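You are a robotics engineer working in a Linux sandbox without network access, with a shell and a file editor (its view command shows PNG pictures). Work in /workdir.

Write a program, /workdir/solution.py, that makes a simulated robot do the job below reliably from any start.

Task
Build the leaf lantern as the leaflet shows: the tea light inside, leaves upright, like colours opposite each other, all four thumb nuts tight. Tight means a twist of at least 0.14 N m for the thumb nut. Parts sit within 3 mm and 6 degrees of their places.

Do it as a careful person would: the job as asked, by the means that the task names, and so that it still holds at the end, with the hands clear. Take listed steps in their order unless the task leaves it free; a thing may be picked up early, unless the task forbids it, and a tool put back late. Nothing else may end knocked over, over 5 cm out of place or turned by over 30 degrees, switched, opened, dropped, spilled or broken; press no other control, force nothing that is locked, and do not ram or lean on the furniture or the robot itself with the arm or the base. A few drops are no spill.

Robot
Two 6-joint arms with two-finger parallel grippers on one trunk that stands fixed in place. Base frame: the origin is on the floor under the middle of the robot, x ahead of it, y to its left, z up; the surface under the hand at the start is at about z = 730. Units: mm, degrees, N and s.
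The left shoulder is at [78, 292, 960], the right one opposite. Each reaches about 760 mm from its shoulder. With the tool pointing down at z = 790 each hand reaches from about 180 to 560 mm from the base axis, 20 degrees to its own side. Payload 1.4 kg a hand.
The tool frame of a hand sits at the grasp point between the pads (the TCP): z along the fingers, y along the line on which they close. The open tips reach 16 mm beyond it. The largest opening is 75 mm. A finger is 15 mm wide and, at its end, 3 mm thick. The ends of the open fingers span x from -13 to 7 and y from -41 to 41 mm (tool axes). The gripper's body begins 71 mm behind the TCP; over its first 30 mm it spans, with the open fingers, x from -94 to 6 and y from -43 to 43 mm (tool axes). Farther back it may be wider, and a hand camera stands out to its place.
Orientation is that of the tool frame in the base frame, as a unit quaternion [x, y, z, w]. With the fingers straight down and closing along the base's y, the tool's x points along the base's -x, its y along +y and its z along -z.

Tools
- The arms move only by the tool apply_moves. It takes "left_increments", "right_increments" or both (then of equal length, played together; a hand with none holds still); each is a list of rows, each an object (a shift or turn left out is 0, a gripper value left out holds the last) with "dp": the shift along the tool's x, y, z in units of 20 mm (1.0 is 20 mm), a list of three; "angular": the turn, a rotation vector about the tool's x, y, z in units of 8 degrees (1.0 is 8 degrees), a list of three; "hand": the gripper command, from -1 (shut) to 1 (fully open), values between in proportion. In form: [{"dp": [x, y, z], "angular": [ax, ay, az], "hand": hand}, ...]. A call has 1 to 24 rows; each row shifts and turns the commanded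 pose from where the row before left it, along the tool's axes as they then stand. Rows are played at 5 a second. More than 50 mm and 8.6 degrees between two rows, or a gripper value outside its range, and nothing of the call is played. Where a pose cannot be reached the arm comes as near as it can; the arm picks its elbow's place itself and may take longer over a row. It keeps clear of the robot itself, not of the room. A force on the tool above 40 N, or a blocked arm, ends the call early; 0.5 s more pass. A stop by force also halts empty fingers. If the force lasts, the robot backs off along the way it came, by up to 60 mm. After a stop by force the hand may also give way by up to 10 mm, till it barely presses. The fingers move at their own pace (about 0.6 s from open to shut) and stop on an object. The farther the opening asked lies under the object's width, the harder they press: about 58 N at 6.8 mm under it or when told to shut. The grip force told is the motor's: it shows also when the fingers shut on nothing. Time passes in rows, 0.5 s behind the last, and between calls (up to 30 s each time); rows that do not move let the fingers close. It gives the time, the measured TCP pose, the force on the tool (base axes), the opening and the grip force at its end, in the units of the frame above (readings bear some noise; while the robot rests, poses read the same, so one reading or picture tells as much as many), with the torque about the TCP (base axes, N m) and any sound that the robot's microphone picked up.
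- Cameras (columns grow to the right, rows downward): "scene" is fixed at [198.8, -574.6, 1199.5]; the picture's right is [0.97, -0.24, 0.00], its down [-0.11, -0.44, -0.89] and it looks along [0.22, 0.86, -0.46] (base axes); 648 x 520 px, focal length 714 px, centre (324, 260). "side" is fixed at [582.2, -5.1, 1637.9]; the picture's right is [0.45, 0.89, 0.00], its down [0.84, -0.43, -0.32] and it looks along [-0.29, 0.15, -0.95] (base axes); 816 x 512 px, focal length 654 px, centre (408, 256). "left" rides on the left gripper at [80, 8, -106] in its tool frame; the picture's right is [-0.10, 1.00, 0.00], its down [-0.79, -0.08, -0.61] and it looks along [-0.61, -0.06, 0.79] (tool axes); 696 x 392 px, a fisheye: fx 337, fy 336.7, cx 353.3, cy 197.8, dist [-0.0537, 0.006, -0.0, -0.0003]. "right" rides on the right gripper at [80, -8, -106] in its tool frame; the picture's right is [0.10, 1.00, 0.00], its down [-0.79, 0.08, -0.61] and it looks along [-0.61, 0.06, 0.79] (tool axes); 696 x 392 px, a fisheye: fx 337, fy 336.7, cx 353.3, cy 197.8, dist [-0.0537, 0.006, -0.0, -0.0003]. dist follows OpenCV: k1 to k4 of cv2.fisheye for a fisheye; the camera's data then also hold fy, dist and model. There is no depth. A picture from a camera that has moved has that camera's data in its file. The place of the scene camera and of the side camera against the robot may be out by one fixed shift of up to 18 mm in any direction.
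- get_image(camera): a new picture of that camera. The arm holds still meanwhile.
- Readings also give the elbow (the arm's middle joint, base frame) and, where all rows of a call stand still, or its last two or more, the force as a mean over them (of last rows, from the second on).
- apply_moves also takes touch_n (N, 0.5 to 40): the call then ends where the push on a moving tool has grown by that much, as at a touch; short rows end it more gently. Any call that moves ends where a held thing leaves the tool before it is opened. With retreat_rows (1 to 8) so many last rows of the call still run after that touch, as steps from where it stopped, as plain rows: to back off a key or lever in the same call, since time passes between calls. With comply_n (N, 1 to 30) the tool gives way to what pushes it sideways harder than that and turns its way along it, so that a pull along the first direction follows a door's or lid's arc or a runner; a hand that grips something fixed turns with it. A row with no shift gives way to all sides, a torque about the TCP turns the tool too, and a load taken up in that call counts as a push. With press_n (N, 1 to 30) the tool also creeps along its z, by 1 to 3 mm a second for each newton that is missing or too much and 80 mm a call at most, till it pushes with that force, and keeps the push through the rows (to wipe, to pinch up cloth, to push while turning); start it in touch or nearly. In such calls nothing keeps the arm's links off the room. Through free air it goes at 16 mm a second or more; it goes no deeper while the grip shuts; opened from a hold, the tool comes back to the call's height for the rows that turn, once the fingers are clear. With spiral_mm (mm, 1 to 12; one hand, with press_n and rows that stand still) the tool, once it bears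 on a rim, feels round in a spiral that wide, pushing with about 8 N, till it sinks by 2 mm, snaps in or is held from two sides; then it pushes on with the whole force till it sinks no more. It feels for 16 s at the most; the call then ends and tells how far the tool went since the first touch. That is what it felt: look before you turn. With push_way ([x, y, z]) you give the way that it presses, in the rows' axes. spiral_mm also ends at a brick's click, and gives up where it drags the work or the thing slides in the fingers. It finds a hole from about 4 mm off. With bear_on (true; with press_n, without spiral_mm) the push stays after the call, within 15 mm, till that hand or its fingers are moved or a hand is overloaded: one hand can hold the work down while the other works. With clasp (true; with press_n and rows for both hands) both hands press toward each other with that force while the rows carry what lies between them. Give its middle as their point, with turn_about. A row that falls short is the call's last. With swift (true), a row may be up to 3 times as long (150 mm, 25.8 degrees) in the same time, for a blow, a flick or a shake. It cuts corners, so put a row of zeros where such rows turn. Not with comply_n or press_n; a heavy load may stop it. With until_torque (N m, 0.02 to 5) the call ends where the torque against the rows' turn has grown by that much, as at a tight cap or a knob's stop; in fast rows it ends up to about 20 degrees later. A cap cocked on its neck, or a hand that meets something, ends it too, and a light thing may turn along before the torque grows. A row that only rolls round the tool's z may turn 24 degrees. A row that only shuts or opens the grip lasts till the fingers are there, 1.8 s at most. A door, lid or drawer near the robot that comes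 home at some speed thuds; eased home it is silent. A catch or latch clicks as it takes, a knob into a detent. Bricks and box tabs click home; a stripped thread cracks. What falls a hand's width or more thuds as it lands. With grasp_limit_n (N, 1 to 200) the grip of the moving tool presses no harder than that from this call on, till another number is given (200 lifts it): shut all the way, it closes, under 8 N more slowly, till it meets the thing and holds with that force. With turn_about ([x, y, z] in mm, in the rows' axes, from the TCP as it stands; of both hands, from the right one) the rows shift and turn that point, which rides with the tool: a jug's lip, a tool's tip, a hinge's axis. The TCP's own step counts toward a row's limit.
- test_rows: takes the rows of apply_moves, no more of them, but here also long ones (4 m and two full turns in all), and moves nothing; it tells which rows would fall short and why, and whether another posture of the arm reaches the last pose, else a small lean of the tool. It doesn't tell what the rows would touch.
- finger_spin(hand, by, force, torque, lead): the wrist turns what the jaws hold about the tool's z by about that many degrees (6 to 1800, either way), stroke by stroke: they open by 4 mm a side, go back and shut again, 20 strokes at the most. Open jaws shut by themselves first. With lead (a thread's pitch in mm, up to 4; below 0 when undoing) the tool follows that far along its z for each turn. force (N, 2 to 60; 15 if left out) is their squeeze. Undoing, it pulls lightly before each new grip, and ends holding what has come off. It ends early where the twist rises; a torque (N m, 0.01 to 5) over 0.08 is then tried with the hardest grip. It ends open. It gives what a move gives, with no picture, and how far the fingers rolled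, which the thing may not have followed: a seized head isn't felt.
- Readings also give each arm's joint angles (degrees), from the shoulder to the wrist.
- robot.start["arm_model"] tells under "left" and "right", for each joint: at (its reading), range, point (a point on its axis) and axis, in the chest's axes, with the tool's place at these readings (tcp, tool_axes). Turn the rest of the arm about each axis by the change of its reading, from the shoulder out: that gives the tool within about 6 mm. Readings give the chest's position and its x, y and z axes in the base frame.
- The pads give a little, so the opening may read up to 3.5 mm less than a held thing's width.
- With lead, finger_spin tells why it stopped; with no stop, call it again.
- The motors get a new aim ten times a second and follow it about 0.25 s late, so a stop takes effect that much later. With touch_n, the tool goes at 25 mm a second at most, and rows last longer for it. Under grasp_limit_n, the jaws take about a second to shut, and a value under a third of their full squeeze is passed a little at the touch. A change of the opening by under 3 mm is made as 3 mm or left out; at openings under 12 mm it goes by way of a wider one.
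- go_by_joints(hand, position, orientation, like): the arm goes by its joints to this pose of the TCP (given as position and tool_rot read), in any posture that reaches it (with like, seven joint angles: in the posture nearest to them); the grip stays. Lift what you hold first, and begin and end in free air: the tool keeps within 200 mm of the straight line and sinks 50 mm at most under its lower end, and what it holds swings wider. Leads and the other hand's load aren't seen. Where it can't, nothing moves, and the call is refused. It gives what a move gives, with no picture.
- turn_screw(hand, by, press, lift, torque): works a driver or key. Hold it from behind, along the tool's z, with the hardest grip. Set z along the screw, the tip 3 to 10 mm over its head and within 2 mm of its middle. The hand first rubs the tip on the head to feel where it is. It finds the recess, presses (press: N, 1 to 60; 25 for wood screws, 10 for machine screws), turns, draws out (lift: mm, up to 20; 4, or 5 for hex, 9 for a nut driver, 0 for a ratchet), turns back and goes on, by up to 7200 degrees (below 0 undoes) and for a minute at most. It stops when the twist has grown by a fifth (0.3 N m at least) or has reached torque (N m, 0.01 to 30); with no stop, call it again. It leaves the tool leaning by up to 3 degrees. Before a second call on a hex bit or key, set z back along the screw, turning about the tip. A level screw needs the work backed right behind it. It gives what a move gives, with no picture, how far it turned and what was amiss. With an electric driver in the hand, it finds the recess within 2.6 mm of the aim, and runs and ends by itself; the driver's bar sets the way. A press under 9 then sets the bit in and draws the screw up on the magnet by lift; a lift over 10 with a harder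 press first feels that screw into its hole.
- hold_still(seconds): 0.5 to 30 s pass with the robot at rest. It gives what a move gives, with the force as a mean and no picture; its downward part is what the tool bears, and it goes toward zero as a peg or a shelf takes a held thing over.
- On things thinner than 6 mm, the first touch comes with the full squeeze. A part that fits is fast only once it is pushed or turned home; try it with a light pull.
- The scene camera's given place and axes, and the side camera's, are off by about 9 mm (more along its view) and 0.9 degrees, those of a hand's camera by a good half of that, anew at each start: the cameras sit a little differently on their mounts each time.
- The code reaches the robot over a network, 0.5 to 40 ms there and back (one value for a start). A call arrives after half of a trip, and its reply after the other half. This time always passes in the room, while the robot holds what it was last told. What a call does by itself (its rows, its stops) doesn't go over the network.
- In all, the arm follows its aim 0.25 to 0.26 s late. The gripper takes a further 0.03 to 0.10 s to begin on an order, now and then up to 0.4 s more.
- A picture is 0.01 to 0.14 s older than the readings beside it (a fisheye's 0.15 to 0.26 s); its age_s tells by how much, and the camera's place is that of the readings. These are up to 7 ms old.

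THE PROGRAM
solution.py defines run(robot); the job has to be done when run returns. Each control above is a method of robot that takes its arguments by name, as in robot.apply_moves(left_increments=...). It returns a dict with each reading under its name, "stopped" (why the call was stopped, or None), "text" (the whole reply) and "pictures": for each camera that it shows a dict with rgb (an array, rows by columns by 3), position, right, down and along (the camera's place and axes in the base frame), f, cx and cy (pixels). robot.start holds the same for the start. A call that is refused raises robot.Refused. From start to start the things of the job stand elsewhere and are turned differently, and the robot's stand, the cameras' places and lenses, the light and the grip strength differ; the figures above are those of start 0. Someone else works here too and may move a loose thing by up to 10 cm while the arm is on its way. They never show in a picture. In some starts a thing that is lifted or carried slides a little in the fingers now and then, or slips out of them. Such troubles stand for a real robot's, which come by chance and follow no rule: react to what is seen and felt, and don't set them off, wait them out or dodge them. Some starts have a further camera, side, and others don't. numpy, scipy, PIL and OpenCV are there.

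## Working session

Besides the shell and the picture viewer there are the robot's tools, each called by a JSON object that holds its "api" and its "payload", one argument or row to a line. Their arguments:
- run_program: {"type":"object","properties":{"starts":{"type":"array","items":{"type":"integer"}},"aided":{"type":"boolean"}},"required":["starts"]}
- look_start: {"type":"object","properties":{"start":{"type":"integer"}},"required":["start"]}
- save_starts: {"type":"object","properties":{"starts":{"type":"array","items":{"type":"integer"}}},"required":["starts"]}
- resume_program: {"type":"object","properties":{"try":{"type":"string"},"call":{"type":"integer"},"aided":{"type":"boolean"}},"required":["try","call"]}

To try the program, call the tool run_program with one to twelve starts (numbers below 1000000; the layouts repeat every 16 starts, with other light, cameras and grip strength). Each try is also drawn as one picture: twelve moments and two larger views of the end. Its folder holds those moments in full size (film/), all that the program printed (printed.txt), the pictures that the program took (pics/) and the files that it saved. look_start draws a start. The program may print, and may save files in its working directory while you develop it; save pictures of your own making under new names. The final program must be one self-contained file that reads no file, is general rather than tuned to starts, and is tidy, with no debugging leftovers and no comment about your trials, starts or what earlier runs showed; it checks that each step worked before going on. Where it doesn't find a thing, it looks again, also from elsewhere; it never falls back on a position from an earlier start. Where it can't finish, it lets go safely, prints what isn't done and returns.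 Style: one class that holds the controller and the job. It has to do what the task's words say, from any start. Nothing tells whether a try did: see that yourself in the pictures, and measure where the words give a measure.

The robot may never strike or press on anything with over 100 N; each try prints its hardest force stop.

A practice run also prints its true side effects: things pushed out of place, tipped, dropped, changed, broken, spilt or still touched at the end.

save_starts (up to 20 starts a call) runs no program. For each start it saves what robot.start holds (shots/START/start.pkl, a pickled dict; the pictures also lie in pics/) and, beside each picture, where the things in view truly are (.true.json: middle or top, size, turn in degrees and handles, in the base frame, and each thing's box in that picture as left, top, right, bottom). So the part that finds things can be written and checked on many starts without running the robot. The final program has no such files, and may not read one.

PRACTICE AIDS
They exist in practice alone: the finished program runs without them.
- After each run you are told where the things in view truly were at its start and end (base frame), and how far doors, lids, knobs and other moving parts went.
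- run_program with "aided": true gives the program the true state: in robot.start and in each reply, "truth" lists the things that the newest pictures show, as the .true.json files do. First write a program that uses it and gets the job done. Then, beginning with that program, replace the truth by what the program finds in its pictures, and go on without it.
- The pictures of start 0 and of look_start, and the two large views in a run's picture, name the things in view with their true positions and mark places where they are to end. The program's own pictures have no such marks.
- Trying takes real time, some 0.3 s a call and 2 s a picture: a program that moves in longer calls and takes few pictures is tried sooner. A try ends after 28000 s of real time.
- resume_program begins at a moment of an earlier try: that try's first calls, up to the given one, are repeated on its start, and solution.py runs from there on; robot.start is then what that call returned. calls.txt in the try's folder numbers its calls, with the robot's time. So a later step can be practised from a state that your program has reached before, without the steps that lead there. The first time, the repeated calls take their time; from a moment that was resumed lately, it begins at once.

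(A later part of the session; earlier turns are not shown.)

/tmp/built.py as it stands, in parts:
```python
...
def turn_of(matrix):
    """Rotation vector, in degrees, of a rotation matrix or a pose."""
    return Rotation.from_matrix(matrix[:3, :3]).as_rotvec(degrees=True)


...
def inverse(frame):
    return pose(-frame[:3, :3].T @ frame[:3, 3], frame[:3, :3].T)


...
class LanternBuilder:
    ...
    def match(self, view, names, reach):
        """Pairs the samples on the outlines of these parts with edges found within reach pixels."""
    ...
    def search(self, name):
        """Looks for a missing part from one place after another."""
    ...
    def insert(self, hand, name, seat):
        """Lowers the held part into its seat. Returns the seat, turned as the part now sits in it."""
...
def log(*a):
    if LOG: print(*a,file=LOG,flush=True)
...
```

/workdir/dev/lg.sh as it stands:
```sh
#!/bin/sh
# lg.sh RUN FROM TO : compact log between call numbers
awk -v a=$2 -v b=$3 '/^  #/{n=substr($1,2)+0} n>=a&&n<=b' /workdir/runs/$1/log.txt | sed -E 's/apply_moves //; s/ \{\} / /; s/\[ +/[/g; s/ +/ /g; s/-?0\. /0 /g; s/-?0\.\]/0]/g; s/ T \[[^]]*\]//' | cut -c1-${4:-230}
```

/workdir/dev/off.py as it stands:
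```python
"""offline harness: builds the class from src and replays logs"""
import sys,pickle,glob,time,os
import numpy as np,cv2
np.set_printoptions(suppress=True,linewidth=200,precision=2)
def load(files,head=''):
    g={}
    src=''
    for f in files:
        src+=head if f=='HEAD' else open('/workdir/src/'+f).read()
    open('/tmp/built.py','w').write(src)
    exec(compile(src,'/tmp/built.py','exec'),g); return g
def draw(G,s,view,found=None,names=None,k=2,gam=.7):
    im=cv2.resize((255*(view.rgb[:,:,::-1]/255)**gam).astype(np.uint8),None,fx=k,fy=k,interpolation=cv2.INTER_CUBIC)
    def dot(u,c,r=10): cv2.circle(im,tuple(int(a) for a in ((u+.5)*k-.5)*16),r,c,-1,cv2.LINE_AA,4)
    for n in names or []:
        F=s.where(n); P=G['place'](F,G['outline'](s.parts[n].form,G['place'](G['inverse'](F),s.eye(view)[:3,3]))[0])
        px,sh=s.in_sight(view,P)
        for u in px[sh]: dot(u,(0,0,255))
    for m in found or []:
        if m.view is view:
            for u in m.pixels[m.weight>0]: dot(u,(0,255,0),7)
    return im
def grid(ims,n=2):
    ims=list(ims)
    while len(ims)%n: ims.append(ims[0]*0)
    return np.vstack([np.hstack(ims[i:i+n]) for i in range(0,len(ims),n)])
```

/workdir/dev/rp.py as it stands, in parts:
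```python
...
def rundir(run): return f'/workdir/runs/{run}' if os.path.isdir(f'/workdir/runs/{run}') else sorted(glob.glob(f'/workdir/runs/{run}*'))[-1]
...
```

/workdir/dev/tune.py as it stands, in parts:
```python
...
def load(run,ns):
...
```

View /workdir/v/a.png

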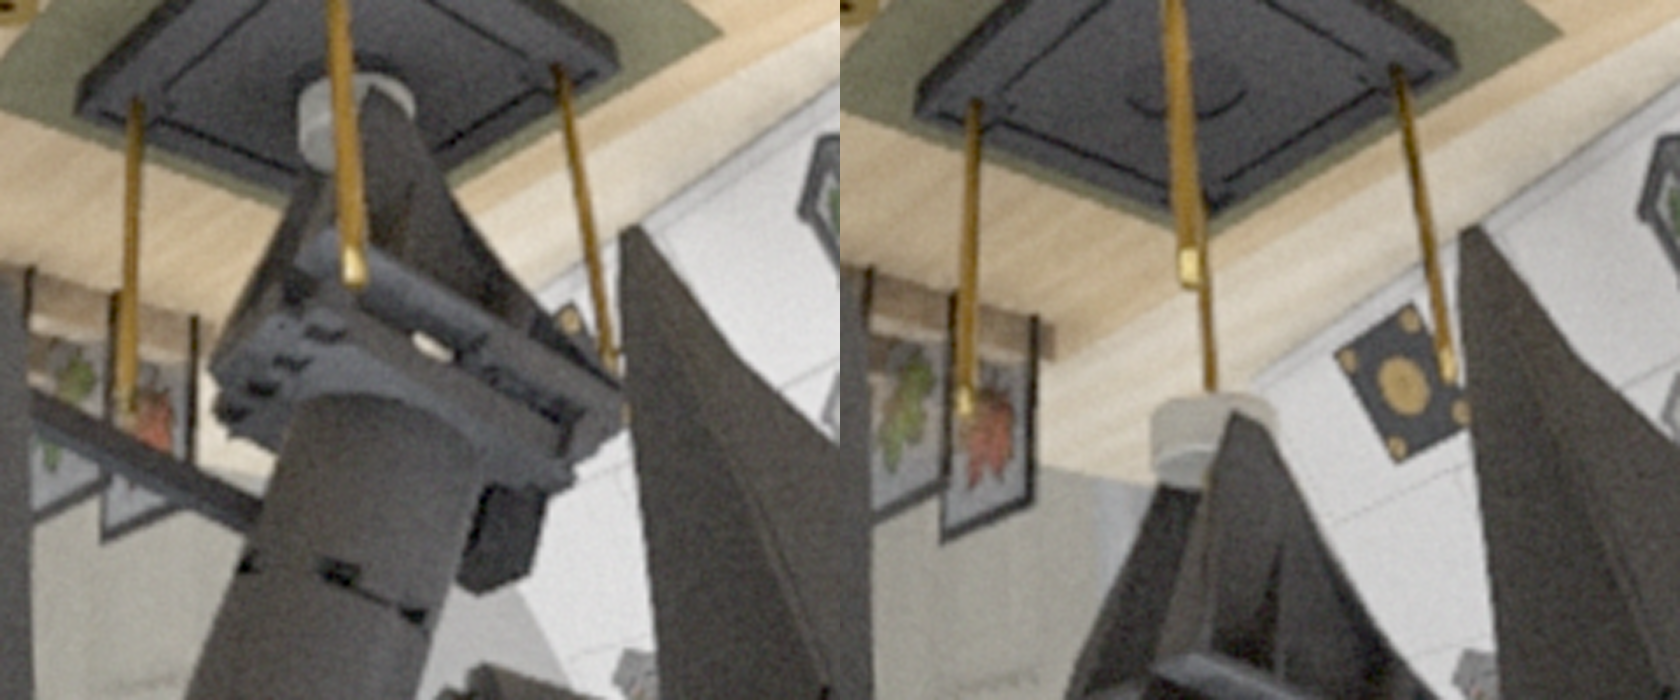

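```bash
cd /workdir; sh dev/lg.sh 020_start4 537 800 250 | grep -v '^<< plan ' | sed -E 's/\| (post|pane|light)[^|]*//g; s/ right \[[^]]*\]//; s/ left \[[^]]*\]//; s/\{.until_torque.: ([0-9.]*), .swift.: (.)[a-z]*\}/T\1\2/; s/\{.grasp_limit_n.: 200\}//; s/stopped in (row [0-9]*) \([a-z ]*\): the torque.*/TORQUE \1/' | cut -c1-170| awk 'NR<=130'
```

```text
 #537 left 3 t 461.4 w 63.4 F [-0.7, 1.1, -0.3] 
== MARK 537 roof t=461
>> install [nut0 nut1 nut2 nut3] seat<[50 -50 122.6] z[0 0 1.] yaw 0>
>> fetch [nut0 nut1 nut2 nut3] seat<[50 -50 122.6] z[0 0 1.] yaw 0>
<< lookout left <[-106.01 97.89 197.83] z[0.43 -0.25 -0.87] yaw 150> 0.1s
>> travel left <[-106.01 97.89 197.83] z[0.43 -0.25 -0.87] yaw 150> 75
 #538 left 9 t 464.6 w 74.9 F [1.1, -0.5, 0.7] 
>> pick right nut2 <[-1.69 -1.69 21.6 ] z[0.24 0.24 -0.94] yaw -135>
>> travel right <[-106.67 -86.7 66.59] z[0.24 0.24 -0.94] yaw -135> 35
 #539 right 6 t 466.4 w 35.1 F [-0.4, 0.1, 1.0] 
 look [('right', 540)] board 0.89 | nut2 0.97/67 [0.44 0.61 0 0 0 0 ] | base 1.00/65 [0.07 0.4 0.01 -0.02 -0.05 0.05] 
 #541 right 2 t 467.4 w 35.1 F [-1.1, -1.0, 1.1] 
 look [('right', 542)] board 0.91 | nut2 0.95/66 [-0.32 -0.02 0 0 0 0 ] | base 1.00/60 [-0.17 0.17 -0.01 -0.04 -0.05 0.08] 
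 #543 right 3 t 468.6 w 35.1 F [1.0, -0.7, 1.5] 
 look [('right', 544)] board 0.94 | nut2 0.94/64 [-0.22 0.67 0 0 0 0 ] | base 1.00/46 [0.17 -0.06 -0.06 0.02 -0.04 -0.25] 
 #545 right 1  t 469.6 w 20.8 F [1.7, -0.5, 0.5] 
 look [('right', 546)] board 0.98 | nut2 0.85/59 [0.48 0.23 0 0 0 0 ] | base 1.00/46 [0.33 0.24 0.14 -0.03 0.02 0.14] 
 #547 right 5 t 471.2 w 20.8 F [0.6, -0.2, -1.6] 
 look [('right', 548)] board 0.83 | nut2 0.84/57 [-0.06 -0.24 0.17 0.23 -0.46 0.05] | base 1.00/56 [-0.41 -0.29 -0.03 0.05 0.02 0.07] 
>> insert right nut2 seat<[50 -50 122.6] z[0 0 1.] yaw 0>
>> travel right <[106.97 -48.92 163.49] z[0.17 0.29 -0.94] yaw -120>
 #549 right 14 t 474.8 w 20.8 F [-2.0, -1.4, 0.4] 
 look [('right', 550), ('left', 551)] board 0.98 | nut2 0.79/77 [-0.34 -0.26 0.27 -0.04 0.01 0.01] | base 0.74/174 [-0.03 -1.14 0.02 0.22 -0.14 -0.09] 
>> line_up right nut2 seat<[50 -50 122.6] z[0 0 1.] yaw 15> [0 0 6.4] 0.70
 #552 right 2 t 476.0 w 20.8 F [3.7, 1.4, 0.5] 
 #553 right 2 t 476.9 w 20.8 F [-1.7, 0.0, -0.5] 
 #554 right 2 t 477.9 w 20.8 F [-2.3, -0.8, 0.5] 
 #555 right 2 t 478.8 w 20.8 F [0.0, 0.4, 0.0] 
 look [('right', 556), ('left', 557)] board 0.99 | nut2 0.87/75 [-0.04 -0.08 0.05 -0.14 0.08 0.01] | base 0.73/174 [0.01 -0.05 -0.05 0.03 0.06 0.05] 
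<< offset nut2 [0.44 -0.23 7.11 -0.17 -0.08 -0.02] 0.0s
 #558 right 5 t 480.5 w 20.8 F [1.3, 0.7, 9.7] 
 look [('right', 559), ('left', 560)] board 1.00 | nut2 0.86/75 [-0.15 -0.18 0.12 -0.2 0.05 0.04] | base 0.73/171 [-0.01 0 -0.11 0.03 0.02 0.02] 
<< offset nut2 [-0.02 -1.76 2.29 -0.35 -0.13 0.01] 0.0s
 #561 right 2 t 481.6 w 20.8 F [-1.1, -0.8, -1.0] 
>> line_up right nut2 seat<[50 -50 122.6] z[0 0 1.] yaw 15> [0 0 6.4] 0.70
 #562 right 2 t 482.6 w 20.8 F [-2.3, -0.8, -0.4] 
 #563 right 2 t 483.5 w 20.8 F [1.0, 0.9, 0.0] 
 #564 right 2 t 484.4 w 20.8 F [-1.3, -0.4, -1.5] 
 look [('right', 565), ('left', 566)] board 0.99 | nut2 0.85/75 [-0.01 0.03 0 0.02 -0.06 0.01] | base 0.77/175 [-0.06 0.12 0.2 -0.06 -0.03 0 ] 
 #567 right 2 t 485.5 w 20.8 F [-1.4, -0.9, -1.0] 
 #568 right 2 t 486.4 w 20.8 F [0.5, -0.1, 0.1] 
 #569 right 2 t 487.3 w 20.8 F [-3.4, -0.5, 0.0] 
 #570 right 2 t 488.2 w 20.8 F [-0.8, -0.3, -0.4] 
 look [('right', 571), ('left', 572)] board 0.98 | nut2 0.85/75 [-0.05 -0.09 0.07 -0.02 -0.02 0.01] | base 0.72/176 [0.05 -0.02 0 -0.06 -0.05 -0.05] 
 #573 right 2 t 489.4 w 20.8 F [-1.2, -0.8, -1.0] 
 #574 right 2 t 490.3 w 20.8 F [-0.7, -0.4, -1.0] 
 #575 right 2 t 491.2 w 20.8 F [0.0, -0.6, -1.6] 
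 #576 right 2 t 492.2 w 20.8 F [-1.8, -0.7, 0.0] 
 look [('right', 577), ('left', 578)] board 1.00 | nut2 0.87/75 [0.07 0.1 -0.08 0.07 -0.04 -0.01] | base 0.77/174 [-0.01 -0.01 -0.04 0.05 0.06 0.06] 
 #579 right 2 t 493.3 w 20.8 F [1.7, 1.0, -0.2] 
 #580 right 2 t 494.2 w 20.8 F [1.1, 2.0, -0.1] 
 #581 right 2 t 495.1 w 20.8 F [2.2, 1.5, -0.2] 
 #582 right 2 t 496.1 w 20.8 F [-4.9, -2.0, -1.4] 
 look [('right', 583), ('left', 584)] board 0.98 | nut2 0.86/75 [-0.01 -0.02 0.01 0 0 0 ] | base 0.77/171 [0.02 -0.04 -0.07 0.02 0.04 -0.02] 
<< offset nut2 [0.53 1.74 7.96 0.18 -0.2 0.43] 0.0s
 #585 right 5 t 497.8 w 20.8 F [3.0, 0.9, 7.7] 
 look [('right', 586), ('left', 587)] board 0.99 | nut2 0.87/75 [-0.03 -0.07 0.02 -0.13 0.09 0.01] | base 0.74/169 [0.02 0.03 -0.08 0.06 -0.05 -0.04] 
<< offset nut2 [1.98 1.89 2.29 0.05 -0.27 0.49] 0.0s
 #588 right 2 t 498.9 w 20.8 F [-0.7, -1.0, -1.3] 
>> line_up right nut2 seat<[50 -50 122.6] z[0 0 1.] yaw 15> [0.65 0.47 6.4 ] 0.70
 #589 right 2 t 499.8 w 20.8 F [4.1, 1.7, -0.5] 
 #590 right 2 t 500.8 w 20.8 F [-1.5, -0.7, -1.4] 
 look [('right', 591), ('left', 592)] board 0.98 | nut2 0.85/75 [0.13 0.15 -0.09 0 -0.06 0.02] | base 0.75/172 [-0.04 -0.01 0.05 -0.02 0.04 0 ] 
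<< offset nut2 [0.6 0.96 6.45 0.07 -0.14 0.16] 0.0s
 #593 right 4 t 502.3 w 20.8 F [0.6, 0.1, 1.3] 
 look [('right', 594), ('left', 595)] board 0.99 | nut2 0.86/75 [-0.03 -0.05 0.04 0.08 -0.12 0.01] | base 0.74/162 [-0.12 -0.24 -0.02 0.05 0.03 -0.13] 
<< offset nut2 [0.23 0.04 -0.6 0 -0.09 0.33] 0.0s
>> start_nut right nut2 seat<[50 -50 122.6] z[0 0 1.] yaw 15>
>> stroke right <[108.36 -48.53 123.67] z[0 0 1.] yaw 15> <[-1.97 -1.73 21.06] z[0.24 0.24 -0.94] yaw -135> 0 -60 7.50 3 0.15
 #596 right 11 T0.15F t 505.6 w 20.8 F [-3.7, -2.4, -3.4] 
 #597 right 1 t 506.9 w 31.7 F [-0.4, -0.6, 0.7] 
 look [('right', 598), ('left', 599)] board 0.99 | nut2 0.91/102 [0 0.02 -0.81 0 0 0 ] | base 0.74/135 [0.02 0.01 0.09 -0.23 -0.05 0.12] 
>> back_off right
 #600 right 3 t 508.3 w 31.7 F [-1.4, -0.7, -1.1] 
== MARK 600 nut2 t=508
>> tighten nut2
<< plan_stroke nut2 [right <[-3.5 0 21.61] z[0.5 0 -0.87] yaw 180> 90.00 -40.00] 0.2s
>> travel right <[108.38 -51.4 169.8 ] z[0 0.5 -0.87] yaw -90> 32
 #601 right 16 t 512.3 w 31.7 F [2.9, 0.2, 0.6] 
 look [('right', 602)] board 0.98 | nut2 0.98/65 [0 0.01 -0.07 0 0 0 ] | base 0.92/76 [-0.11 0.25 -0.25 0.16 0.09 -0.32] 
 #603 right 4 t 513.7 w 31.7 F [1.9, 0.5, 0.1] 
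 look [('right', 604)] board 1.00 | nut2 0.92/65 [0 0.01 0.31 0 0 0 ] | base 0.86/103 [-0.3 0.84 0.11 0.11 -0.11 0.16] 
 #605 right 2 t 514.7 w 31.7 F [-5.4, -1.0, -0.9] 
 #606 right 1  t 515.6 w 20.8 F [0.8, 0.3, 2.2] 
>> stroke right <[107.79 -47.56 123.07] z[0 0 1.] yaw -0> <[-3.5 0 21.61] z[0.5 0 -0.87] yaw 180> 90.00 -40.00 12 5 0.15
 #607 right 13 T0.15T t 518.7 w 20.8 F [-5.1, -1.9, -0.6] 
 #608 right 1 t 520.1 w 31.7 F [-0.2, -0.1, 0.3] 
 #609 right 11 {'swift': True} t 522.8 w 31.7 F [-1.9, -0.3, 0.1] 
 look [('right', 610)] board 1.00 | nut2 0.95/65 [0.01 0 -0.32 0 0 0 ] | base 0.88/97 [0.29 -0.17 -0.05 0.07 0.08 0.14] | roof 0.62/169 
 #611 right 2 t 523.8 w 31.7 F [1.1, 0.3, -0.6] 
 #612 right 1  t 524.8 w 20.5 F [-2.9, -1.1, -0.2] 
>> stroke right <[108.37 -47.75 122.57] z[0 -0.01 1. ] yaw 0> <[-3.5 0 21.61] z[0.5 0 -0.87] yaw 180> 90.00 -40.00 12 5 0.15
 #613 right 13 T0.15T t 528.7 w 20.5 F [-3.6, -3.2, -0.5] 
 #614 right 1 t 530.0 w 31.7 F [-0.3, -0.5, 0.6] 
 #615 right 11 {'swift': True} t 532.7 w 31.7 F [-2.4, -0.8, -0.2] 
 look [('right', 616)] board 1.00 | nut2 0.95/64 [0 0.01 -0.38 0 0 0 ] | base 0.85/105 [-0.28 -0.49 -0.02 0.06 -0.01 -0.44] 
 #617 right 2 t 533.8 w 31.7 F [2.5, 1.0, 0.7] 
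 #618 right 1  t 534.7 w 20.0 F [3.3, 1.3, 0.9] 
>> stroke right <[107.68 -48.74 122.13] z[0 -0.01 1. ] yaw -0> <[-3.5 0 21.61] z[0.5 0 -0.87] yaw 180> 90.00 -40.00 12 5 0.15
 #619 right 13 T0.15T t 538.6 w 19.2 F [-2.2, -2.7, -0.4] 
 #620 right 1 t 539.5 w 32.2 F [0.0, -0.4, 0.2] 
 #621 right 11 {'swift': True} t 542.2 w 32.2 F [-2.7, 0.0, -0.6] 
 look [('right', 622)] board 0.96 | nut2 0.98/64 [0.01 0.01 -0.42 -0.01 0 0 ] | base 0.86/98 [-0.05 -0.41 -0.07 -0.1 0 -0.22] 
 #623 right 2 t 543.3 w 32.2 F [3.6, 1.0, 0.1] 
 #624 right 1  t 544.2 w 19.5 F [-2.7, -0.6, -0.3] 
>> stroke right <[107.43 -49.12 121.74] z[0 0 1.] yaw -1> <[-3.5 0 21.61] z[0.5 0 -0.87] yaw 180> 90.00 -40.00 12 5 0.15
 #625 right 13 T0.15T t 547.7 w 19.2 F [-1.3, -3.7, 0.1] 
 #626 right 1 t 548.6 w 32.2 F [-0.4, -0.3, 0.5] 
 #627 right 11 {'swift': True} t 551.3 w 32.2 F [-4.4, -0.5, -0.6] 
 look [('right', 628)] board 0.97 | nut2 0.97/65 [0 0.01 -0.24 0 0 0 ] | base 0.85/94 [0.38 -0.69 0.06 -0.07 -0.01 0.23] 
 #629 right 2 t 552.4 w 32.2 F [0.8, -0.1, 0.7] 
 #630 right 1  t 553.3 w 19.5 F [-2.2, -1.0, 0.3] 
>> stroke right <[107.98 -49.47 121.63] z[0 0 1.] yaw -0> <[-3.5 0 21.61] z[0.5 0 -0.87] yaw 180> 90.00 -40.00 12 5 0.15
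 #631 right 13 T0.15T t 556.4 w 19.2 F [-4.9, -3.3, -0.3] 
 #632 right 1 t 558.1 w 32.2 F [-0.8, 0.7, 0.8] 
 #633 right 11 {'swift': True} t 560.9 w 32.2 F [-2.9, -0.1, -0.8] 
 look [('right', 634)] board 0.99 | nut2 0.98/64 [0.01 0.01 -0.49 0 0 0 ] | base 0.91/97 [0.2 0.18 -0.03 0.04 0.01 -0.06] | roo
 #635 right 2 t 561.9 w 32.2 F [-2.2, -0.3, 0.0] 
 #636 right 1  t 562.8 w 19.5 F [-0.2, 1.0, 1.0] 
>> stroke right <[108.15 -49.42 121.06] z[0 0 1.] yaw -0> <[-3.5 0 21.61] z[0.5 0 -0.87] yaw 180> 90.00 -40.00 12 5 0.15
 #637 right 13 T0.15T t 565.9 w 19.2 F [-4.6, -2.2, -0.4] 
 #638 right 1 t 566.8 w 32.2 F [-2.4, -1.8, -0.7] 
 #639 right 11 {'swift': True} t 569.6 w 32.2 F [-3.3, -0.4, 0.2] 
 look [('right', 640)] board 0.98 | nut2 0.95/65 [0 0.01 -0.45 0 0 0 ] | base 0.86/91 [0.22 0.16 -0.04 0.01 -0.06 0.21] | roof 
 #641 right 2 t 570.6 w 32.2 F [-2.8, -1.1, -1.3] 
 #642 right 1  t 571.5 w 19.5 F [1.4, 0.4, 2.2] 
>> stroke right <[108.43 -49.1 120.61] z[0 0 1.] yaw -0> <[-3.5 0 21.61] z[0.5 0 -0.87] yaw 180> 90.00 -40.00 12 5 0.15
 #643 right 13 T0.15T t 575.0 w 19.2 F [-3.0, -2.6, 0.1] 
 #644 right 1 t 576.0 w 32.2 F [2.0, 1.3, 0.0] 
 #645 right 11 {'swift': True} t 578.7 w 32.2 F [-2.2, -0.6, -1.1] 
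```

```bash
cd /workdir; cat > dev/nl.sh <<'EOF'
#!/bin/sh
# compact nut log
sh /workdir/dev/lg.sh $1 $2 $3 900 | grep -E 'until_torque|look|MARK|TROUB|plan_stroke|regain' | sed -E 's/\| (post|pane|light|roof)[^|]*//g; s/ right \[[^]]*\]//; s/ left \[[^]]*\]//; s/\{.until_torque.: ([0-9.]*), .swift.: (.)[a-z]*\}/T\1\2/; s/stopped in (row [0-9]*) \([a-z ]*\): the torque.*/TORQUE \1/; s/look \[\(.(right|left)., ([0-9]*)\)[^]]*\]/L\2/' | cut -c1-150
EOF
sh dev/nl.sh 020_start4 684 870
```

```text
 #688 right 19 T0.15F t 650.8 w 19.2 F [-3.0, -3.8, -0.1] 
 L691 board 1.00 | nut2 0.95/65 [0.01 0.01 -0.36 0 0 0 ] | base 0.87/93 [0.11 -0.51 -0.01 -0.01 -0.05 0.1 ] 
 #695 right 19 T0.15F t 662.5 w 19.2 F [0.8, -0.2, 2.5] TORQUE row 14
 L697 board 1.00 | nut2 0.81/66 [0 -0.03 0.42 0 0 0 ] | base 0.58/12 [0.23 -0.35 0.02 -0.1 -0.05 -0.06] 
 L699 board 1.00 | nut2 0.91/64 [0 0.01 -0.52 0 0 0 ] | base 0.91/105 [-0.12 0.04 0.09 0.01 -0.04 0.04] 
 #701 right 18 T0.25F t 671.1 w 19.2 F [2.9, 1.1, 0.0] 
 L703 board 1.00 | nut2 0.95/66 [0.01 0 -0.19 0 0 0 ] | base 0.67/33 [0.2 0.24 -0.19 -0.04 -0.06 0.39] 
 L705 board 1.00 | nut2 0.94/64 [-0.01 0.01 0.02 0 0 0 ] | base 0.86/100 [0.15 -0.03 0.16 -0.08 0 -0.36] 
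 #708 right 18 T0.25F t 679.6 w 20.3 F [-2.1, -0.8, 0.1] 
 L710 board 0.98 | nut2 0.94/66 [0.01 0 -0.12 0 0 0 ] | base 0.67/33 [-0.08 0.37 -0.2 0.07 -0.01 0.41] 
 L712 board 1.00 | nut2 0.95/64 [0 0.01 -0.04 0 0 0 ] | base 0.85/103 [0.03 -0.2 0.07 0.02 -0.01 -0.4 ] 
 #716 right 18 T0.25F t 689.1 w 20.3 F [-3.8, -1.9, -1.1] 
 L718 board 1.00 | nut2 0.95/66 [0.02 0 0.05 0 0 0 ] | base 0.67/33 [-0.06 -0.51 -0.16 -0.01 0.06 0.13] 
 L720 board 0.99 | nut2 0.97/64 [-0.02 0.02 -0.03 0 0 0 ] | base 0.86/104 [0.04 -0.11 0.09 -0.12 0.09 -0.36] 
 #723 right 18 T0.25F t 699.5 w 19.2 F [-3.1, -1.7, 0.1] 
 L725 board 0.96 | nut2 0.95/66 [0.01 0.01 -0.17 0 0 0 ] | base 0.64/33 [-0.29 0.07 -0.15 0.05 -0.16 0.11] 
 L727 board 0.99 | nut2 0.94/65 [-0.02 0.01 0.11 0 0 0 ] | base 0.92/109 [0.05 -0.32 0.11 -0.07 0.05 -0.44] 
 #731 right 18 T0.25F t 708.8 w 20.5 F [-4.1, -1.3, 2.0] 
 L733 board 0.99 | nut2 0.95/66 [0.01 0 -0.12 0 0 0 ] | base 0.67/33 [0.22 0.39 -0.12 0.07 0.02 0.4 ] 
 L735 board 1.00 | nut2 0.94/64 [-0.01 0.01 0.02 0 0 0 ] | base 0.88/108 [-0.01 -0.16 0.12 -0.04 -0.09 -0.29] 
 #739 right 18 T0.25F t 718.2 w 19.2 F [-2.0, -2.0, 0.4] 
 L741 board 0.97 | nut2 0.94/66 [0.01 -0.01 0 0 0 0 ] | base 0.71/34 [0.23 0.43 -0.1 0.07 -0.03 0.34] 
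 L743 board 1.00 | nut2 0.94/64 [-0.01 0.01 -0.01 0 0 0 ] | base 0.89/107 [0.08 -0.47 0.12 0.01 0.06 -0.5 ] 
 #746 right 18 T0.25F t 727.7 w 19.5 F [0.1, 0.0, 1.7] TORQUE row 18
 L748 board 1.00 | nut2 0.91/64 [0 0 0.15 0 0 0 ] | base 0.64/33 [-1.3 -1.62 -0.1 0.12 0.03 1.93] 
== MARK 749 tight t=730
<< lookout right <[-37.48 -167.16 197.13] z[0.25 0.43 -0.87] yaw -120> 0.1s
 L752 board 0.86 | nut3 0.96/65 [0.18 -0.3 0 0 0 0 ] | base 1.00/106 [-0.24 -2.36 0.09 -0.35 0.19 0.12] | nut2 0.86/31 [0 0 -0.62 0 0 0 ]
 L754 board 0.95 | nut3 0.91/67 [-0.08 -0.31 0 0 0 0 ] | base 0.95/100 [-0.02 -0.14 0.07 -0.02 0.04 0.08] 
 L756 board 0.94 | nut3 0.94/67 [-0.07 -0.03 0 0 0 0 ] | base 0.98/83 [0.01 -0.12 0.04 0.03 0.02 -0.07] 
 L759 board 0.95 | nut3 0.80/56 [-0.06 -0.25 0 0 0 0 ] | base 0.98/90 [-0.01 0 0.04 0 -0.05 -0.02] 
 L761 board 0.97 | nut3 0.93/56 [0.01 0.19 0.27 -0.31 -0.12 -0.02] | base 0.97/114 [-0.14 0.16 0.04 -0.02 0.03 -0.04] | nut2 0.52/29 [0 0 -1.11 0 0 0 
 L763 board 0.95 | nut3 0.82/76 [0.03 -0.17 -0.15 -0.09 -0.02 -0.01] | base 0.88/227 [-0.04 0.9 0.37 0.09 -0.09 0.14] | nut2 0.94/32 [0 0 0.02 0 0 0 ]
 L769 board 0.97 | nut3 0.84/76 [-0.04 -0.03 -0.02 -0.04 -0.02 0 ] | base 0.89/227 [-0.09 -0.11 0.29 0.02 0 -0.02] | nut2 0.92/32 [0 0 -0.05 0 0 0 ]
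 L773 board 0.98 | nut3 0.78/76 [0.05 0.05 0.02 0.02 -0.02 -0.01] | base 0.90/224 [-0.05 -0.09 0.14 -0.04 -0.03 -0.02] | nut2 0.94/32 [0 0 -0.1 0 0 0 
 L776 board 0.98 | nut3 0.90/76 [0.05 0.21 0.21 -0.09 0.01 0 ] | base 0.89/212 [-0.15 0.19 -0.01 0.02 0.01 -0.1 ] | nut2 0.92/32 [0 0 0.01 0 0 0 ]
 #778 left 11 T0.15F t 757.3 w 20.5 F [-1.4, 2.6, -4.4] 
 L780 board 0.93 | nut3 0.90/101 [0 0.03 -1.04 0 0 0 ] | base 0.90/177 [-0.63 -0.15 -0.09 -0.18 0.03 0.29] | nut2 0.90/35 [0 0 0.04 0 0 0 ]
== MARK 782 nut3 t=759
<< plan_stroke nut3 [left <[-1.22 0 21.06] z[0.17 0 -0.98] yaw 180> 40.00 -130.00] 0.2s
 L785 board 0.99 | nut3 0.93/67 [0.03 0.03 0.23 0 0 0 ] | base 0.89/46 [-0.04 -0.25 -0.16 0.04 -0.16 -0.15] | nut2 0.85/65 [-0.01 -0.02 0.83 0 0 0 ]
 L787 board 0.97 | nut3 0.88/67 [0.02 0.03 0.21 0 0 0 ] | base 0.83/46 [0.18 -0.05 -0.16 0.06 -0.03 -0.04] | nut2 0.89/64 [0 -0.01 0.1 0 0 0 ]
 #790 left 17 T0.15T t 774.2 w 19.2 F [-2.1, 2.0, -0.6] 
 L793 board 0.97 | nut3 0.97/67 [0.03 0.03 -0.21 0 0 0 ] | base 0.81/51 [-0.12 0.29 -0.09 0.04 -0.06 0.05] | nut2 0.92/64 [0 0 0.04 0 0 0 ]
 #796 left 17 T0.15T t 784.1 w 19.5 F [2.3, -1.9, 2.5] 
 L799 board 0.99 | nut3 0.91/67 [0.02 0.02 -0.34 0 0 0 ] | base 0.83/51 [0.04 -0.1 -0.1 -0.03 0.13 0.09] | nut2 0.94/64 [0 0 0.04 0 0 0 ]
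 #802 left 17 T0.15T t 793.8 w 19.5 F [1.0, -0.6, 1.2] 
 L805 board 0.98 | nut3 0.85/67 [0.03 0.03 -0.64 0 0 0 ] | base 0.85/51 [0.06 0.01 -0.02 0.02 -0.08 0 ] | nut2 0.95/64 [0 0 0.19 0 0 0 ]
 #809 left 17 T0.15T t 804.4 w 19.5 F [-2.4, 3.7, 0.3] 
 L812 board 0.96 | nut3 0.91/67 [0.03 0.03 -0.45 0 0 0 ] | base 0.88/50 [-0.75 0.35 -0.09 0 0.04 0.04] | nut2 0.92/64 [0 -0.01 -0.13 0 0 0 ]
 #818 left 17 T0.15T t 817.7 w 19.5 F [-2.7, 1.8, 0.3] 
 L821 board 0.95 | nut3 0.90/67 [0.02 0.01 -0.61 0 0 0 ] | base 0.84/50 [-0.08 -0.03 -0.1 0.03 0 0.01] | nut2 0.89/64 [0 0 0.01 0 0 0 ]
 #825 left 17 T0.15T t 828.3 w 19.5 F [2.2, -1.7, -2.0] 
 L828 board 0.95 | nut3 0.94/67 [0.01 0.02 -0.4 0 0 0 ] | base 0.86/48 [-0.32 0.77 -0.03 -0.03 0 -0.37] | nut2 0.89/63 [0 0 0.04 0 0 0 ]
 #831 left 17 T0.15T t 838.2 w 20.3 F [-2.9, 4.0, 0.8] 
 L834 board 1.00 | nut3 0.90/67 [0.02 0.01 -0.33 0 0 0 ] | base 0.86/48 [-0.5 0.61 0.07 0.05 0.02 -0.13] | nut2 0.91/64 [0 0 0.24 0 0 0 ]
 #837 left 17 T0.15T t 848.1 w 20.8 F [0.9, -1.0, 1.5] 
 L840 board 0.99 | nut3 0.88/67 [0.01 0.02 -0.69 0 0 0 ] | base 0.84/49 [-0.04 0.12 -0.13 0.07 -0.06 0.03] | nut2 0.81/64 [0 0 -0.28 0 0 0 ]
 #844 left 17 T0.15T t 858.9 w 20.3 F [1.6, -1.2, -0.5] 
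 L847 board 0.97 | nut3 0.90/67 [0.01 0.01 -0.42 0 0 0 ] | base 0.92/47 [-0.08 -0.02 -0.03 0 0.09 -0.05] | nut2 0.87/64 [0 0.01 0.15 0 0 0 ]
 #850 left 24 T0.15F t 870.2 w 19.2 F [-3.3, 2.9, 0.4] 
 L853 board 0.97 | nut3 0.94/67 [0.02 0.01 -0.59 0 0 0 ] | base 0.84/48 [-0.04 0.05 -0.05 -0.03 -0.05 -0.04] | nut2 0.90/64 [0 0.01 -0.06 0 0 0 ]
 #856 left 24 T0.15F t 882.4 w 19.5 F [-1.8, 1.8, 0.5] TORQUE row 22
 L858 board 0.95 | nut3 0.90/67 [0 0.03 -0.19 0 0 0 ] | base 0.90/51 [-0.29 -0.44 0.02 -0.13 0.11 0.07] | nut2 0.95/62 [-0.01 0.02 0.03 0 0 0 ]
 L860 board 1.00 | nut3 0.87/67 [0.02 0.02 -0.15 0 0 0 ] | base 0.85/47 [0.18 0.34 0.03 0.09 -0.04 -0.12] | nut2 0.92/64 [0.01 -0.02 0.03 0 0 0 ]
 #863 left 18 T0.25F t 892.8 w 20.3 F [-4.8, 3.7, 0.8] 
 L865 board 0.99 | nut3 0.97/66 [0.01 0 -0.32 0 0 0 ] | base 0.85/90 [0.5 0.42 0.05 0.12 -0.1 -0.28] | nut2 0.93/60 [-0.02 -0.01 -0.19 0 0 0 ]
 L867 board 0.99 | nut3 0.91/67 [0.01 0 0.01 0 0 0 ] | base 0.84/48 [0.07 0.17 -0.07 -0.04 0.09 0.01] | nut2 0.85/64 [0.02 0.02 0.06 0 0 0 ]
```

```bash
cd /workdir; sh dev/nl.sh 020_start4 869 965 | sed -E 's/\| nut2.*//'; grep -E '#(695|701|731|739|746|856|863|87[0-9]|88[0-9]|89[0-9]) .*until' runs/020_start4/log.txt | cut -c1-200
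```

```text
 #871 left 18 T0.25F t 903.3 w 19.5 F [-3.9, 3.3, -0.8] 
 L873 board 1.00 | nut3 0.92/66 [0 -0.01 -0.02 0 0 0 ] | base 0.87/89 [0.02 0.13 0.03 0.07 -0.07 -0.16] 
 L875 board 0.99 | nut3 0.81/67 [0.02 0.01 0.02 0 0 0 ] | base 0.83/47 [0 0.03 -0.03 -0.07 0.02 0.03] 
 #878 left 18 T0.25F t 912.5 w 20.3 F [1.0, 0.7, 0.1] 
 L880 board 1.00 | nut3 0.94/66 [0.01 -0.01 -0.22 0 0 0 ] | base 0.87/89 [0.17 -0.02 0 0.07 0.01 -0.13] 
 L882 board 0.97 | nut3 0.81/67 [0.02 0.01 0.26 0 0 0 ] | base 0.86/48 [-0.06 0.03 0.06 -0.07 0.05 -0.02] 
 #885 left 18 T0.25F t 921.3 w 20.3 F [-2.9, 2.7, 0.4] 
 L887 board 1.00 | nut3 0.95/66 [0.02 0.01 -0.22 0 0 0 ] | base 0.86/89 [0.19 -0.35 -0.02 0.02 -0.16 0.04] 
 L889 board 0.96 | nut3 0.82/66 [0 0 -0.08 0 0 0 ] | base 0.85/46 [-0.04 0.16 -0.13 -0.01 0.16 0.01] 
 #893 left 18 T0.25F t 931.4 w 19.2 F [-3.2, 3.7, -0.8] 
 L895 board 1.00 | nut3 0.95/66 [0 -0.01 -0.2 0 0 0 ] | base 0.84/89 [0.14 -0.13 0.04 0.07 -0.02 -0.04] 
 L897 board 0.97 | nut3 0.83/66 [0.01 0.02 0.31 0 0 0 ] | base 0.83/47 [-0.09 0.11 0.16 -0.1 -0.02 -0.1 ] 
 #901 left 18 T0.25F t 940.8 w 20.5 F [-3.9, 4.1, 0.3] 
 L903 board 1.00 | nut3 0.92/66 [0 -0.01 -0.45 0 0 0 ] | base 0.84/89 [0.19 -0.16 -0.06 0.08 -0.01 0.07] 
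 L905 board 0.99 | nut3 0.85/66 [0.01 0 0.23 0 0 0 ] | base 0.81/47 [-0.08 0.03 0.05 -0.05 0 -0.1 ] 
 #908 left 18 T0.25F t 950.0 w 19.2 F [-0.1, 1.3, 0.1] 
 L910 board 0.99 | nut3 0.90/67 [-0.01 -0.02 -0.04 0 0 0 ] | base 0.83/88 [0.1 -0.14 0 0.03 -0.02 0.06] 
 L912 board 0.98 | nut3 0.80/66 [0.01 0 0.01 0 0 0 ] | base 0.85/47 [-0.01 0.09 -0.05 -0.02 0.06 -0.02] 
 L914 board 0.97 | nut3 0.88/67 [0.02 0.01 0.09 0 0 0 ] | base 0.87/46 [-0.14 -0.07 0.03 -0.03 -0.04 -0.01] 
 #916 left 18 T0.25F t 958.5 w 20.5 F [-5.0, 5.1, 1.0] 
 L918 board 1.00 | nut3 0.91/66 [0 -0.01 -0.18 0 0 0 ] | base 0.84/88 [0.92 -0.26 0.04 0.05 -0.01 -0.78] 
 L920 board 0.96 | nut3 0.86/66 [0 0 -0.15 0 0 0 ] | base 0.89/45 [0.06 0.09 -0.11 -0.02 0.08 -0.05] 
 #923 left 18 T0.25F t 967.7 w 19.5 F [-4.0, 4.9, 0.3] 
 L925 board 1.00 | nut3 0.94/66 [0 -0.01 0.05 0 0 0 ] | base 0.85/87 [1.53 -1.34 0.09 0.08 -0.09 -1.44] 
 L927 board 0.96 | nut3 0.82/66 [0.01 0 0.14 0 0 0 ] | base 0.78/45 [0.02 -0.29 0.04 -0.11 0.06 -0.09] 
 #930 left 18 T0.25F t 978.7 w 19.5 F [-1.4, 2.6, -0.5] 
 L932 board 1.00 | nut3 0.88/66 [0 -0.01 -0.2 0 0 0 ] | base 0.83/87 [1.89 -1.85 0.01 0.1 0 -1.84] 
 L934 board 0.78 | nut3 0.80/66 [0.01 0.01 -0.25 0 0 0 ] | base 0.81/46 [0.43 0.49 -0.25 -0.18 -0.13 0.31] 
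 #937 left 18 T0.25F t 988.4 w 19.5 F [-2.6, 4.2, 1.3] 
 L939 board 1.00 | nut3 0.92/66 [0.01 -0.01 0.34 0 0 0 ] | base 0.85/87 [1.22 -2.09 0.11 0.22 0.07 -1.53] 
 L941 board 0.99 | nut3 0.80/66 [0 0 -0.03 0 0 0 ] | base 0.79/46 [0.12 0.04 -0.03 -0.09 0.03 0 ] 
 L943 board 0.98 | nut3 0.89/66 [0.01 0.01 0.19 0 0 0 ] | base 0.81/46 [-0.05 -0.19 0.06 -0.04 0.01 -0.09] 
 #947 left 18 T0.25F t 999.5 w 19.5 F [-0.8, 3.6, 0.4] 
 L949 board 1.00 | nut3 0.94/66 [-0.01 -0.01 -0.11 0 0 0 ] | base 0.87/87 [1.2 -1.41 0.03 0.09 -0.04 -1.12] 
 L951 board 0.97 | nut3 0.82/66 [0.01 0 -0.02 0 0 0 ] | base 0.81/46 [0.18 0.17 0.01 -0.07 0.03 0.03] 
 L953 board 1.00 | nut3 0.82/66 [0 0.01 0.1 0 0 0 ] | base 0.80/45 [0.03 -0.09 0.01 0 0.01 -0.07] 
 #957 left 18 T0.25F t 1010.4 w 19.5 F [2.1, -1.4, 4.5] 
 L959 board 1.00 | nut3 0.94/66 [0 -0.01 -0.13 0 0 0 ] | base 0.84/86 [1.73 -1.67 -0.01 0.06 -0.03 -1.41] 
!! TROUBLE 960 the thumb nut does not come tight
<< plan_stroke nut3 [left <[-1.22 0 21.06] z[0.17 0 -0.98] yaw 180> 50.00 -120.00] 0.3s
 L963 board 0.91 | nut3 0.91/64 [0.01 0 0.11 0 0 0 ] | base 0.86/42 [0.47 0.1 0.18 -0.08 0.08 0.24] 
 L965 board 0.96 | nut3 0.89/66 [0 0 -0.16 0 0 0 ] | base 0.80/44 [-0.39 -0.09 -0.08 0.02 -0.04 -0.29] 
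  #695 apply_moves right 19 {'until_torque': 0.15, 'swift': False} t 662.5 w 19.2 F [0.8, -0.2, 2.5] T [0.16, -0.02, -0.02] stopped in row 14 (right hand): the torque grew by the amount asked; the com
  #701 apply_moves right 18 {'until_torque': 0.25, 'swift': False} t 671.1 w 19.2 F [2.9, 1.1, 0.0] T [0.1, -0.01, 0.03]  
  #731 apply_moves right 18 {'until_torque': 0.25, 'swift': False} t 708.8 w 20.5 F [-4.1, -1.3, 2.0] T [-0.05, -0.22, 0.03]  
  #739 apply_moves right 18 {'until_torque': 0.25, 'swift': False} t 718.2 w 19.2 F [-2.0, -2.0, 0.4] T [0.19, -0.1, 0.19]  
  #746 apply_moves right 18 {'until_torque': 0.25, 'swift': False} t 727.7 w 19.5 F [0.1, 0.0, 1.7] T [-0.06, -0.17, -0.06] stopped in row 18 (right hand): the torque grew by the amount asked; the com
  #856 apply_moves left 24 {'until_torque': 0.15, 'swift': False} t 882.4 w 19.5 F [-1.8, 1.8, 0.5] T [0.13, 0.12, -0.04] stopped in row 22 (left hand): the torque grew by the amount asked; the comman
  #863 apply_moves left 18 {'until_torque': 0.25, 'swift': False} t 892.8 w 20.3 F [-4.8, 3.7, 0.8] T [-0.18, -0.06, -0.02]  
  #871 apply_moves left 18 {'until_torque': 0.25, 'swift': False} t 903.3 w 19.5 F [-3.9, 3.3, -0.8] T [-0.19, -0.13, -0.04]  
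  #878 apply_moves left 18 {'until_torque': 0.25, 'swift': False} t 912.5 w 20.3 F [1.0, 0.7, 0.1] T [-0.25, -0.05, -0.01]  
  #885 apply_moves left 18 {'until_torque': 0.25, 'swift': False} t 921.3 w 20.3 F [-2.9, 2.7, 0.4] T [-0.18, -0.09, 0.0]  
  #893 apply_moves left 18 {'until_torque': 0.25, 'swift': False} t 931.4 w 19.2 F [-3.2, 3.7, -0.8] T [-0.23, -0.09, 0.02]  
```

```bash
cd /workdir; cat > /tmp/t3.py <<'EOF'
import sys; sys.path.insert(0,'/workdir/dev')
from rp import *
import re
run=sys.argv[1]; a,b=int(sys.argv[2]),int(sys.argv[3])
L={int(re.match(r'  #(\d+)',l).group(1)):l for l in open(rundir(run)+'/log.txt') if l.startswith('  #')}
f=open(rundir(run)+'/moves.pkl','rb')
while True:
    try: n,h,a0,r0,a1,r1,F,J=pickle.load(f)
    except EOFError: break
    if a<=n<=b and ('until' in L[n] or len(sys.argv)>4):
        print(n,'aim turn %.1f read turn %.1f'%(turn_of(a1@inverse(a0))[2],turn_of(r1@inverse(r0))[2]),'lead',(a1-r1)[:3,3],turn_of(a1@inverse(r1)),re.search(r'w .*T \[[^]]*\]',L[n]).group(0),'STOP' if 'stopped' in L[n] else '')
EOF
python /tmp/t3.py 020_start4 680 985;  sh dev/nl.sh 020_start4 965 975 | sed -E 's/\| nut2.*//'; cat dev/x6.py; grep -h -E 'until' runs/018_start30/log.txt | cut -c1-170 | tail
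```

```text
681 aim turn -130.2 read turn -129.6 lead [ 0.91 -0.62 -0.47] [ 0.37 -0.28 -0.23] w 19.2 F [2.1, 1.3, -0.7] T [0.13, 0.13, 0.03] 
688 aim turn -130.2 read turn -130.3 lead [ 0.71 -1.05  0.19] [ 0.11 -0.27  0.22] w 19.2 F [-3.0, -3.8, -0.1] T [-0.05, -0.07, 0.0] 
695 aim turn -94.0 read turn -93.8 lead [0. 0. 0.] [0. 0. 0.] w 19.2 F [0.8, -0.2, 2.5] T [0.16, -0.02, -0.02] STOP
701 aim turn -30.1 read turn -29.3 lead [-0.14 -2.77  1.  ] [-0.97  0.31 -1.06] w 19.2 F [2.9, 1.1, 0.0] T [0.1, -0.01, 0.03] 
708 aim turn -29.9 read turn -29.4 lead [-0.35 -2.05  1.15] [-1.18  0.02 -1.04] w 20.3 F [-2.1, -0.8, 0.1] T [0.13, 0.02, 0.04] 
716 aim turn -29.7 read turn -29.5 lead [ 0.66 -0.47  0.7 ] [-0.38 -0.33 -0.95] w 20.3 F [-3.8, -1.9, -1.1] T [0.03, -0.18, -0.03] 
723 aim turn -30.1 read turn -29.6 lead [ 0.42 -1.54  1.58] [-0.58 -0.11 -0.88] w 19.2 F [-3.1, -1.7, 0.1] T [0.16, 0.03, 0.05] 
731 aim turn -29.6 read turn -28.7 lead [-0.26 -0.08  0.97] [-0.76 -0.41 -1.46] w 20.5 F [-4.1, -1.3, 2.0] T [-0.05, -0.22, 0.03] 
739 aim turn -29.6 read turn -28.1 lead [ 0.01 -0.66  2.49] [-0.98  0.02 -1.95] w 19.2 F [-2.0, -2.0, 0.4] T [0.19, -0.1, 0.19] 
746 aim turn -29.4 read turn -29.7 lead [0. 0. 0.] [0. 0. 0.] w 19.5 F [0.1, 0.0, 1.7] T [-0.06, -0.17, -0.06] STOP
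778 aim turn -60.4 read turn -60.0 lead [1.99 2.34 0.07] [-0.21  0.67 -0.04] w 20.5 F [-1.4, 2.6, -4.4] T [0.01, 0.04, 0.03] 
790 aim turn -170.4 read turn -170.3 lead [2.92 2.97 0.9 ] [0.37 0.07 0.06] w 19.2 F [-2.1, 2.0, -0.6] T [-0.09, -0.01, 0.03] 
796 aim turn -170.7 read turn -170.4 lead [ 1.39  1.73 -1.42] [-0.18  0.42  0.06] w 19.5 F [2.3, -1.9, 2.5] T [0.02, 0.0, 0.04] 
802 aim turn -170.6 read turn -170.3 lead [ 1.8   1.53 -1.36] [-0.09  0.63  0.14] w 19.5 F [1.0, -0.6, 1.2] T [-0.02, 0.01, 0.02] 
809 aim turn -170.2 read turn -170.2 lead [ 3.09  2.08 -0.18] [0.01 0.38 0.06] w 19.5 F [-2.4, 3.7, 0.3] T [0.09, -0.01, 0.09] 
818 aim turn -170.1 read turn -169.9 lead [2.21 1.66 0.12] [-0.    0.4   0.05] w 19.5 F [-2.7, 1.8, 0.3] T [0.04, 0.01, 0.04] 
825 aim turn -170.5 read turn -170.0 lead [ 1.84  1.26 -0.38] [ 0.    0.19 -0.16] w 19.5 F [2.2, -1.7, -2.0] T [0.11, 0.06, 0.06] 
831 aim turn -170.3 read turn -170.0 lead [1.54 0.95 0.2 ] [ 0.05  0.18 -0.18] w 20.3 F [-2.9, 4.0, 0.8] T [-0.13, -0.03, 0.02] 
837 aim turn -170.4 read turn -170.0 lead [ 1.22  1.17 -0.32] [0.45 0.63 0.06] w 20.8 F [0.9, -1.0, 1.5] T [0.04, 0.19, 0.01] 
844 aim turn -170.4 read turn -170.3 lead [1.15 0.7  1.06] [0.5  0.21 0.02] w 20.3 F [1.6, -1.2, -0.5] T [0.08, 0.26, -0.01] 
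850 aim turn -170.3 read turn -170.1 lead [ 0.45  0.08 -0.69] [ 0.09  0.17 -0.03] w 19.2 F [-3.3, 2.9, 0.4] T [-0.01, -0.15, 0.04] 
856 aim turn -152.9 read turn -152.5 lead [0. 0. 0.] [0. 0. 0.] w 19.5 F [-1.8, 1.8, 0.5] T [0.13, 0.12, -0.04] STOP
863 aim turn -30.2 read turn -29.7 lead [ 0.46  0.59 -0.22] [ 0.22 -0.44 -0.15] w 20.3 F [-4.8, 3.7, 0.8] T [-0.18, -0.06, -0.02] 
871 aim turn -30.0 read turn -29.3 lead [0.71 1.19 1.34] [ 0.23 -0.48 -0.58] w 19.5 F [-3.9, 3.3, -0.8] T [-0.19, -0.13, -0.04] 
878 aim turn -30.0 read turn -29.9 lead [0.76 1.15 0.9 ] [-0.05 -0.56 -0.36] w 20.3 F [1.0, 0.7, 0.1] T [-0.25, -0.05, -0.01] 
885 aim turn -29.9 read turn -29.7 lead [1.02 1.28 1.26] [-0.01 -1.07 -0.32] w 20.3 F [-2.9, 2.7, 0.4] T [-0.18, -0.09, 0.0] 
893 aim turn -29.9 read turn -29.4 lead [0.63 1.2  0.31] [-0.05 -0.46 -0.53] w 19.2 F [-3.2, 3.7, -0.8] T [-0.23, -0.09, 0.02] 
901 aim turn -29.6 read turn -29.4 lead [ 0.77  2.19 -0.21] [-0.34 -0.41 -0.58] w 20.5 F [-3.9, 4.1, 0.3] T [-0.24, -0.07, 0.03] 
908 aim turn -29.9 read turn -29.0 lead [-0.33  1.86  1.52] [-0.38 -0.55 -1.14] w 19.2 F [-0.1, 1.3, 0.1] T [-0.23, -0.13, 0.09] 
916 aim turn -29.8 read turn -28.2 lead [-0.44  1.38  1.  ] [ 0.04 -0.69 -2.  ] w 20.5 F [-5.0, 5.1, 1.0] T [-0.33, -0.05, 0.21] 
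923 aim turn -29.8 read turn -27.9 lead [-1.13  2.09  1.84] [-0.34 -1.12 -2.37] w 19.5 F [-4.0, 4.9, 0.3] T [-0.24, -0.12, 0.24] 
930 aim turn -29.9 read turn -28.1 lead [-2.56  1.65  2.75] [-0.37 -0.67 -2.17] w 19.5 F [-1.4, 2.6, -0.5] T [-0.09, 0.15, 0.18] 
937 aim turn -29.6 read turn -27.8 lead [-1.85  1.89  2.85] [-0.33 -1.09 -2.11] w 19.5 F [-2.6, 4.2, 1.3] T [-0.2, 0.19, 0.22] 
947 aim turn -29.2 read turn -27.5 lead [-2.08  1.88  2.4 ] [-0.4  -1.21 -2.46] w 19.5 F [-0.8, 3.6, 0.4] T [-0.16, 0.16, 0.19] 
957 aim turn -29.2 read turn -28.1 lead [-2.94  1.95  2.59] [-0.57 -1.64 -1.92] w 19.5 F [2.1, -1.4, 4.5] T [0.02, 0.07, 0.26] 
967 aim turn -169.7 read turn -168.1 lead [-8.22  4.19  4.55] [-0.17  0.23 -2.58] w 19.8 F [-2.9, 2.1, -0.1] T [0.06, -0.15, 0.28] 
 #967 left 24 T0.15F t 1024.6 w 19.8 F [-2.9, 2.1, -0.1] 
 L970 board 0.43 | nut3 0.17/65 [0 -0.01 0.13 0 0 0 ] | base 0.08/25 [-0.02 -0.05 -0.09 0.11 0.03 -0.85] 
<< regain base True 1.1s
 L970 board 0.43 | base 0.42/12 [0.19 0.16 -0.05 0 0.03 0.2 ] 
!! TROUBLE 970 the thumb nut is not seen on its rod
<< plan_stroke nut3 [right <[0 0 20] z[0 0 -1.] yaw 180> 120.00 -50.00] 0.3s
 L974 board 0.68 | nut3 0.18/65 [-0.01 0.01 -0.02 0 0 0 ] | base 0.41/16 [-0.55 -0.08 0.02 0.08 0.11 0.31] 
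<< regain base True 0.8s
 L974 board 0.73 | nut3 0.29/64 [-0.01 0 -0.16 0 0 0 ] | base 0.42/12 [-0.11 0.09 0 0.01 0.08 -0.26] 
!! TROUBLE 974 the thumb nut is not seen on its rod
<< plan_stroke nut3 [left <[0 0 20] z[0 0 -1.] yaw 180> 10.00 -160.00] 0.3s

def rep(s,h,name,seat):
    s.watch(h,name,(8,4,2)); log('REP hand',twist_between(seat(),s.where(h))[:3],'%.1f'%wrap(yaw_of(s.where(h))+180),'base',s.where('base')[:3,3],'%.1f'%yaw_of(s.where('base')),[(t['centre'],t['yaw']) for t in s.robot.truth if t['name']=='thumb nut' and t['centre'][2]>800])
@guarded
def run(s):
    s.resume('017_start30',642); h='left'; name='nut0'
    seat=lambda: s.where('base')@upright([*CORNERS[0],ROD_TIP])
    for press in (0,6):
        s.set_opening(h,32); rep(s,h,name,seat)
        z=-9.3; S=seat()
        G=lambda y,dz: s.reading_for(h,S@upright([0,0,z-dz],y)@grip_above(3,0))
        y=wrap(yaw_of(inverse(S)@s.where(h))+180)
        s.run_rows(h,[G(a,0) for a in np.linspace(y,0,12)]); rep(s,h,name,seat); s.steer(h,S@upright([0,0,z],0)@grip_above(3,0)); s.set_opening(h,0)
        A=s.arms[h].aim; R0=G(0,0); off=A[:3,3]-R0[:3,3]
        for y in np.arange(0,-33,-4):
            s.run_rows(h,[shifted(G(y,press),off)],rest=2,swing=2); rep(s,h,name,seat)
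```

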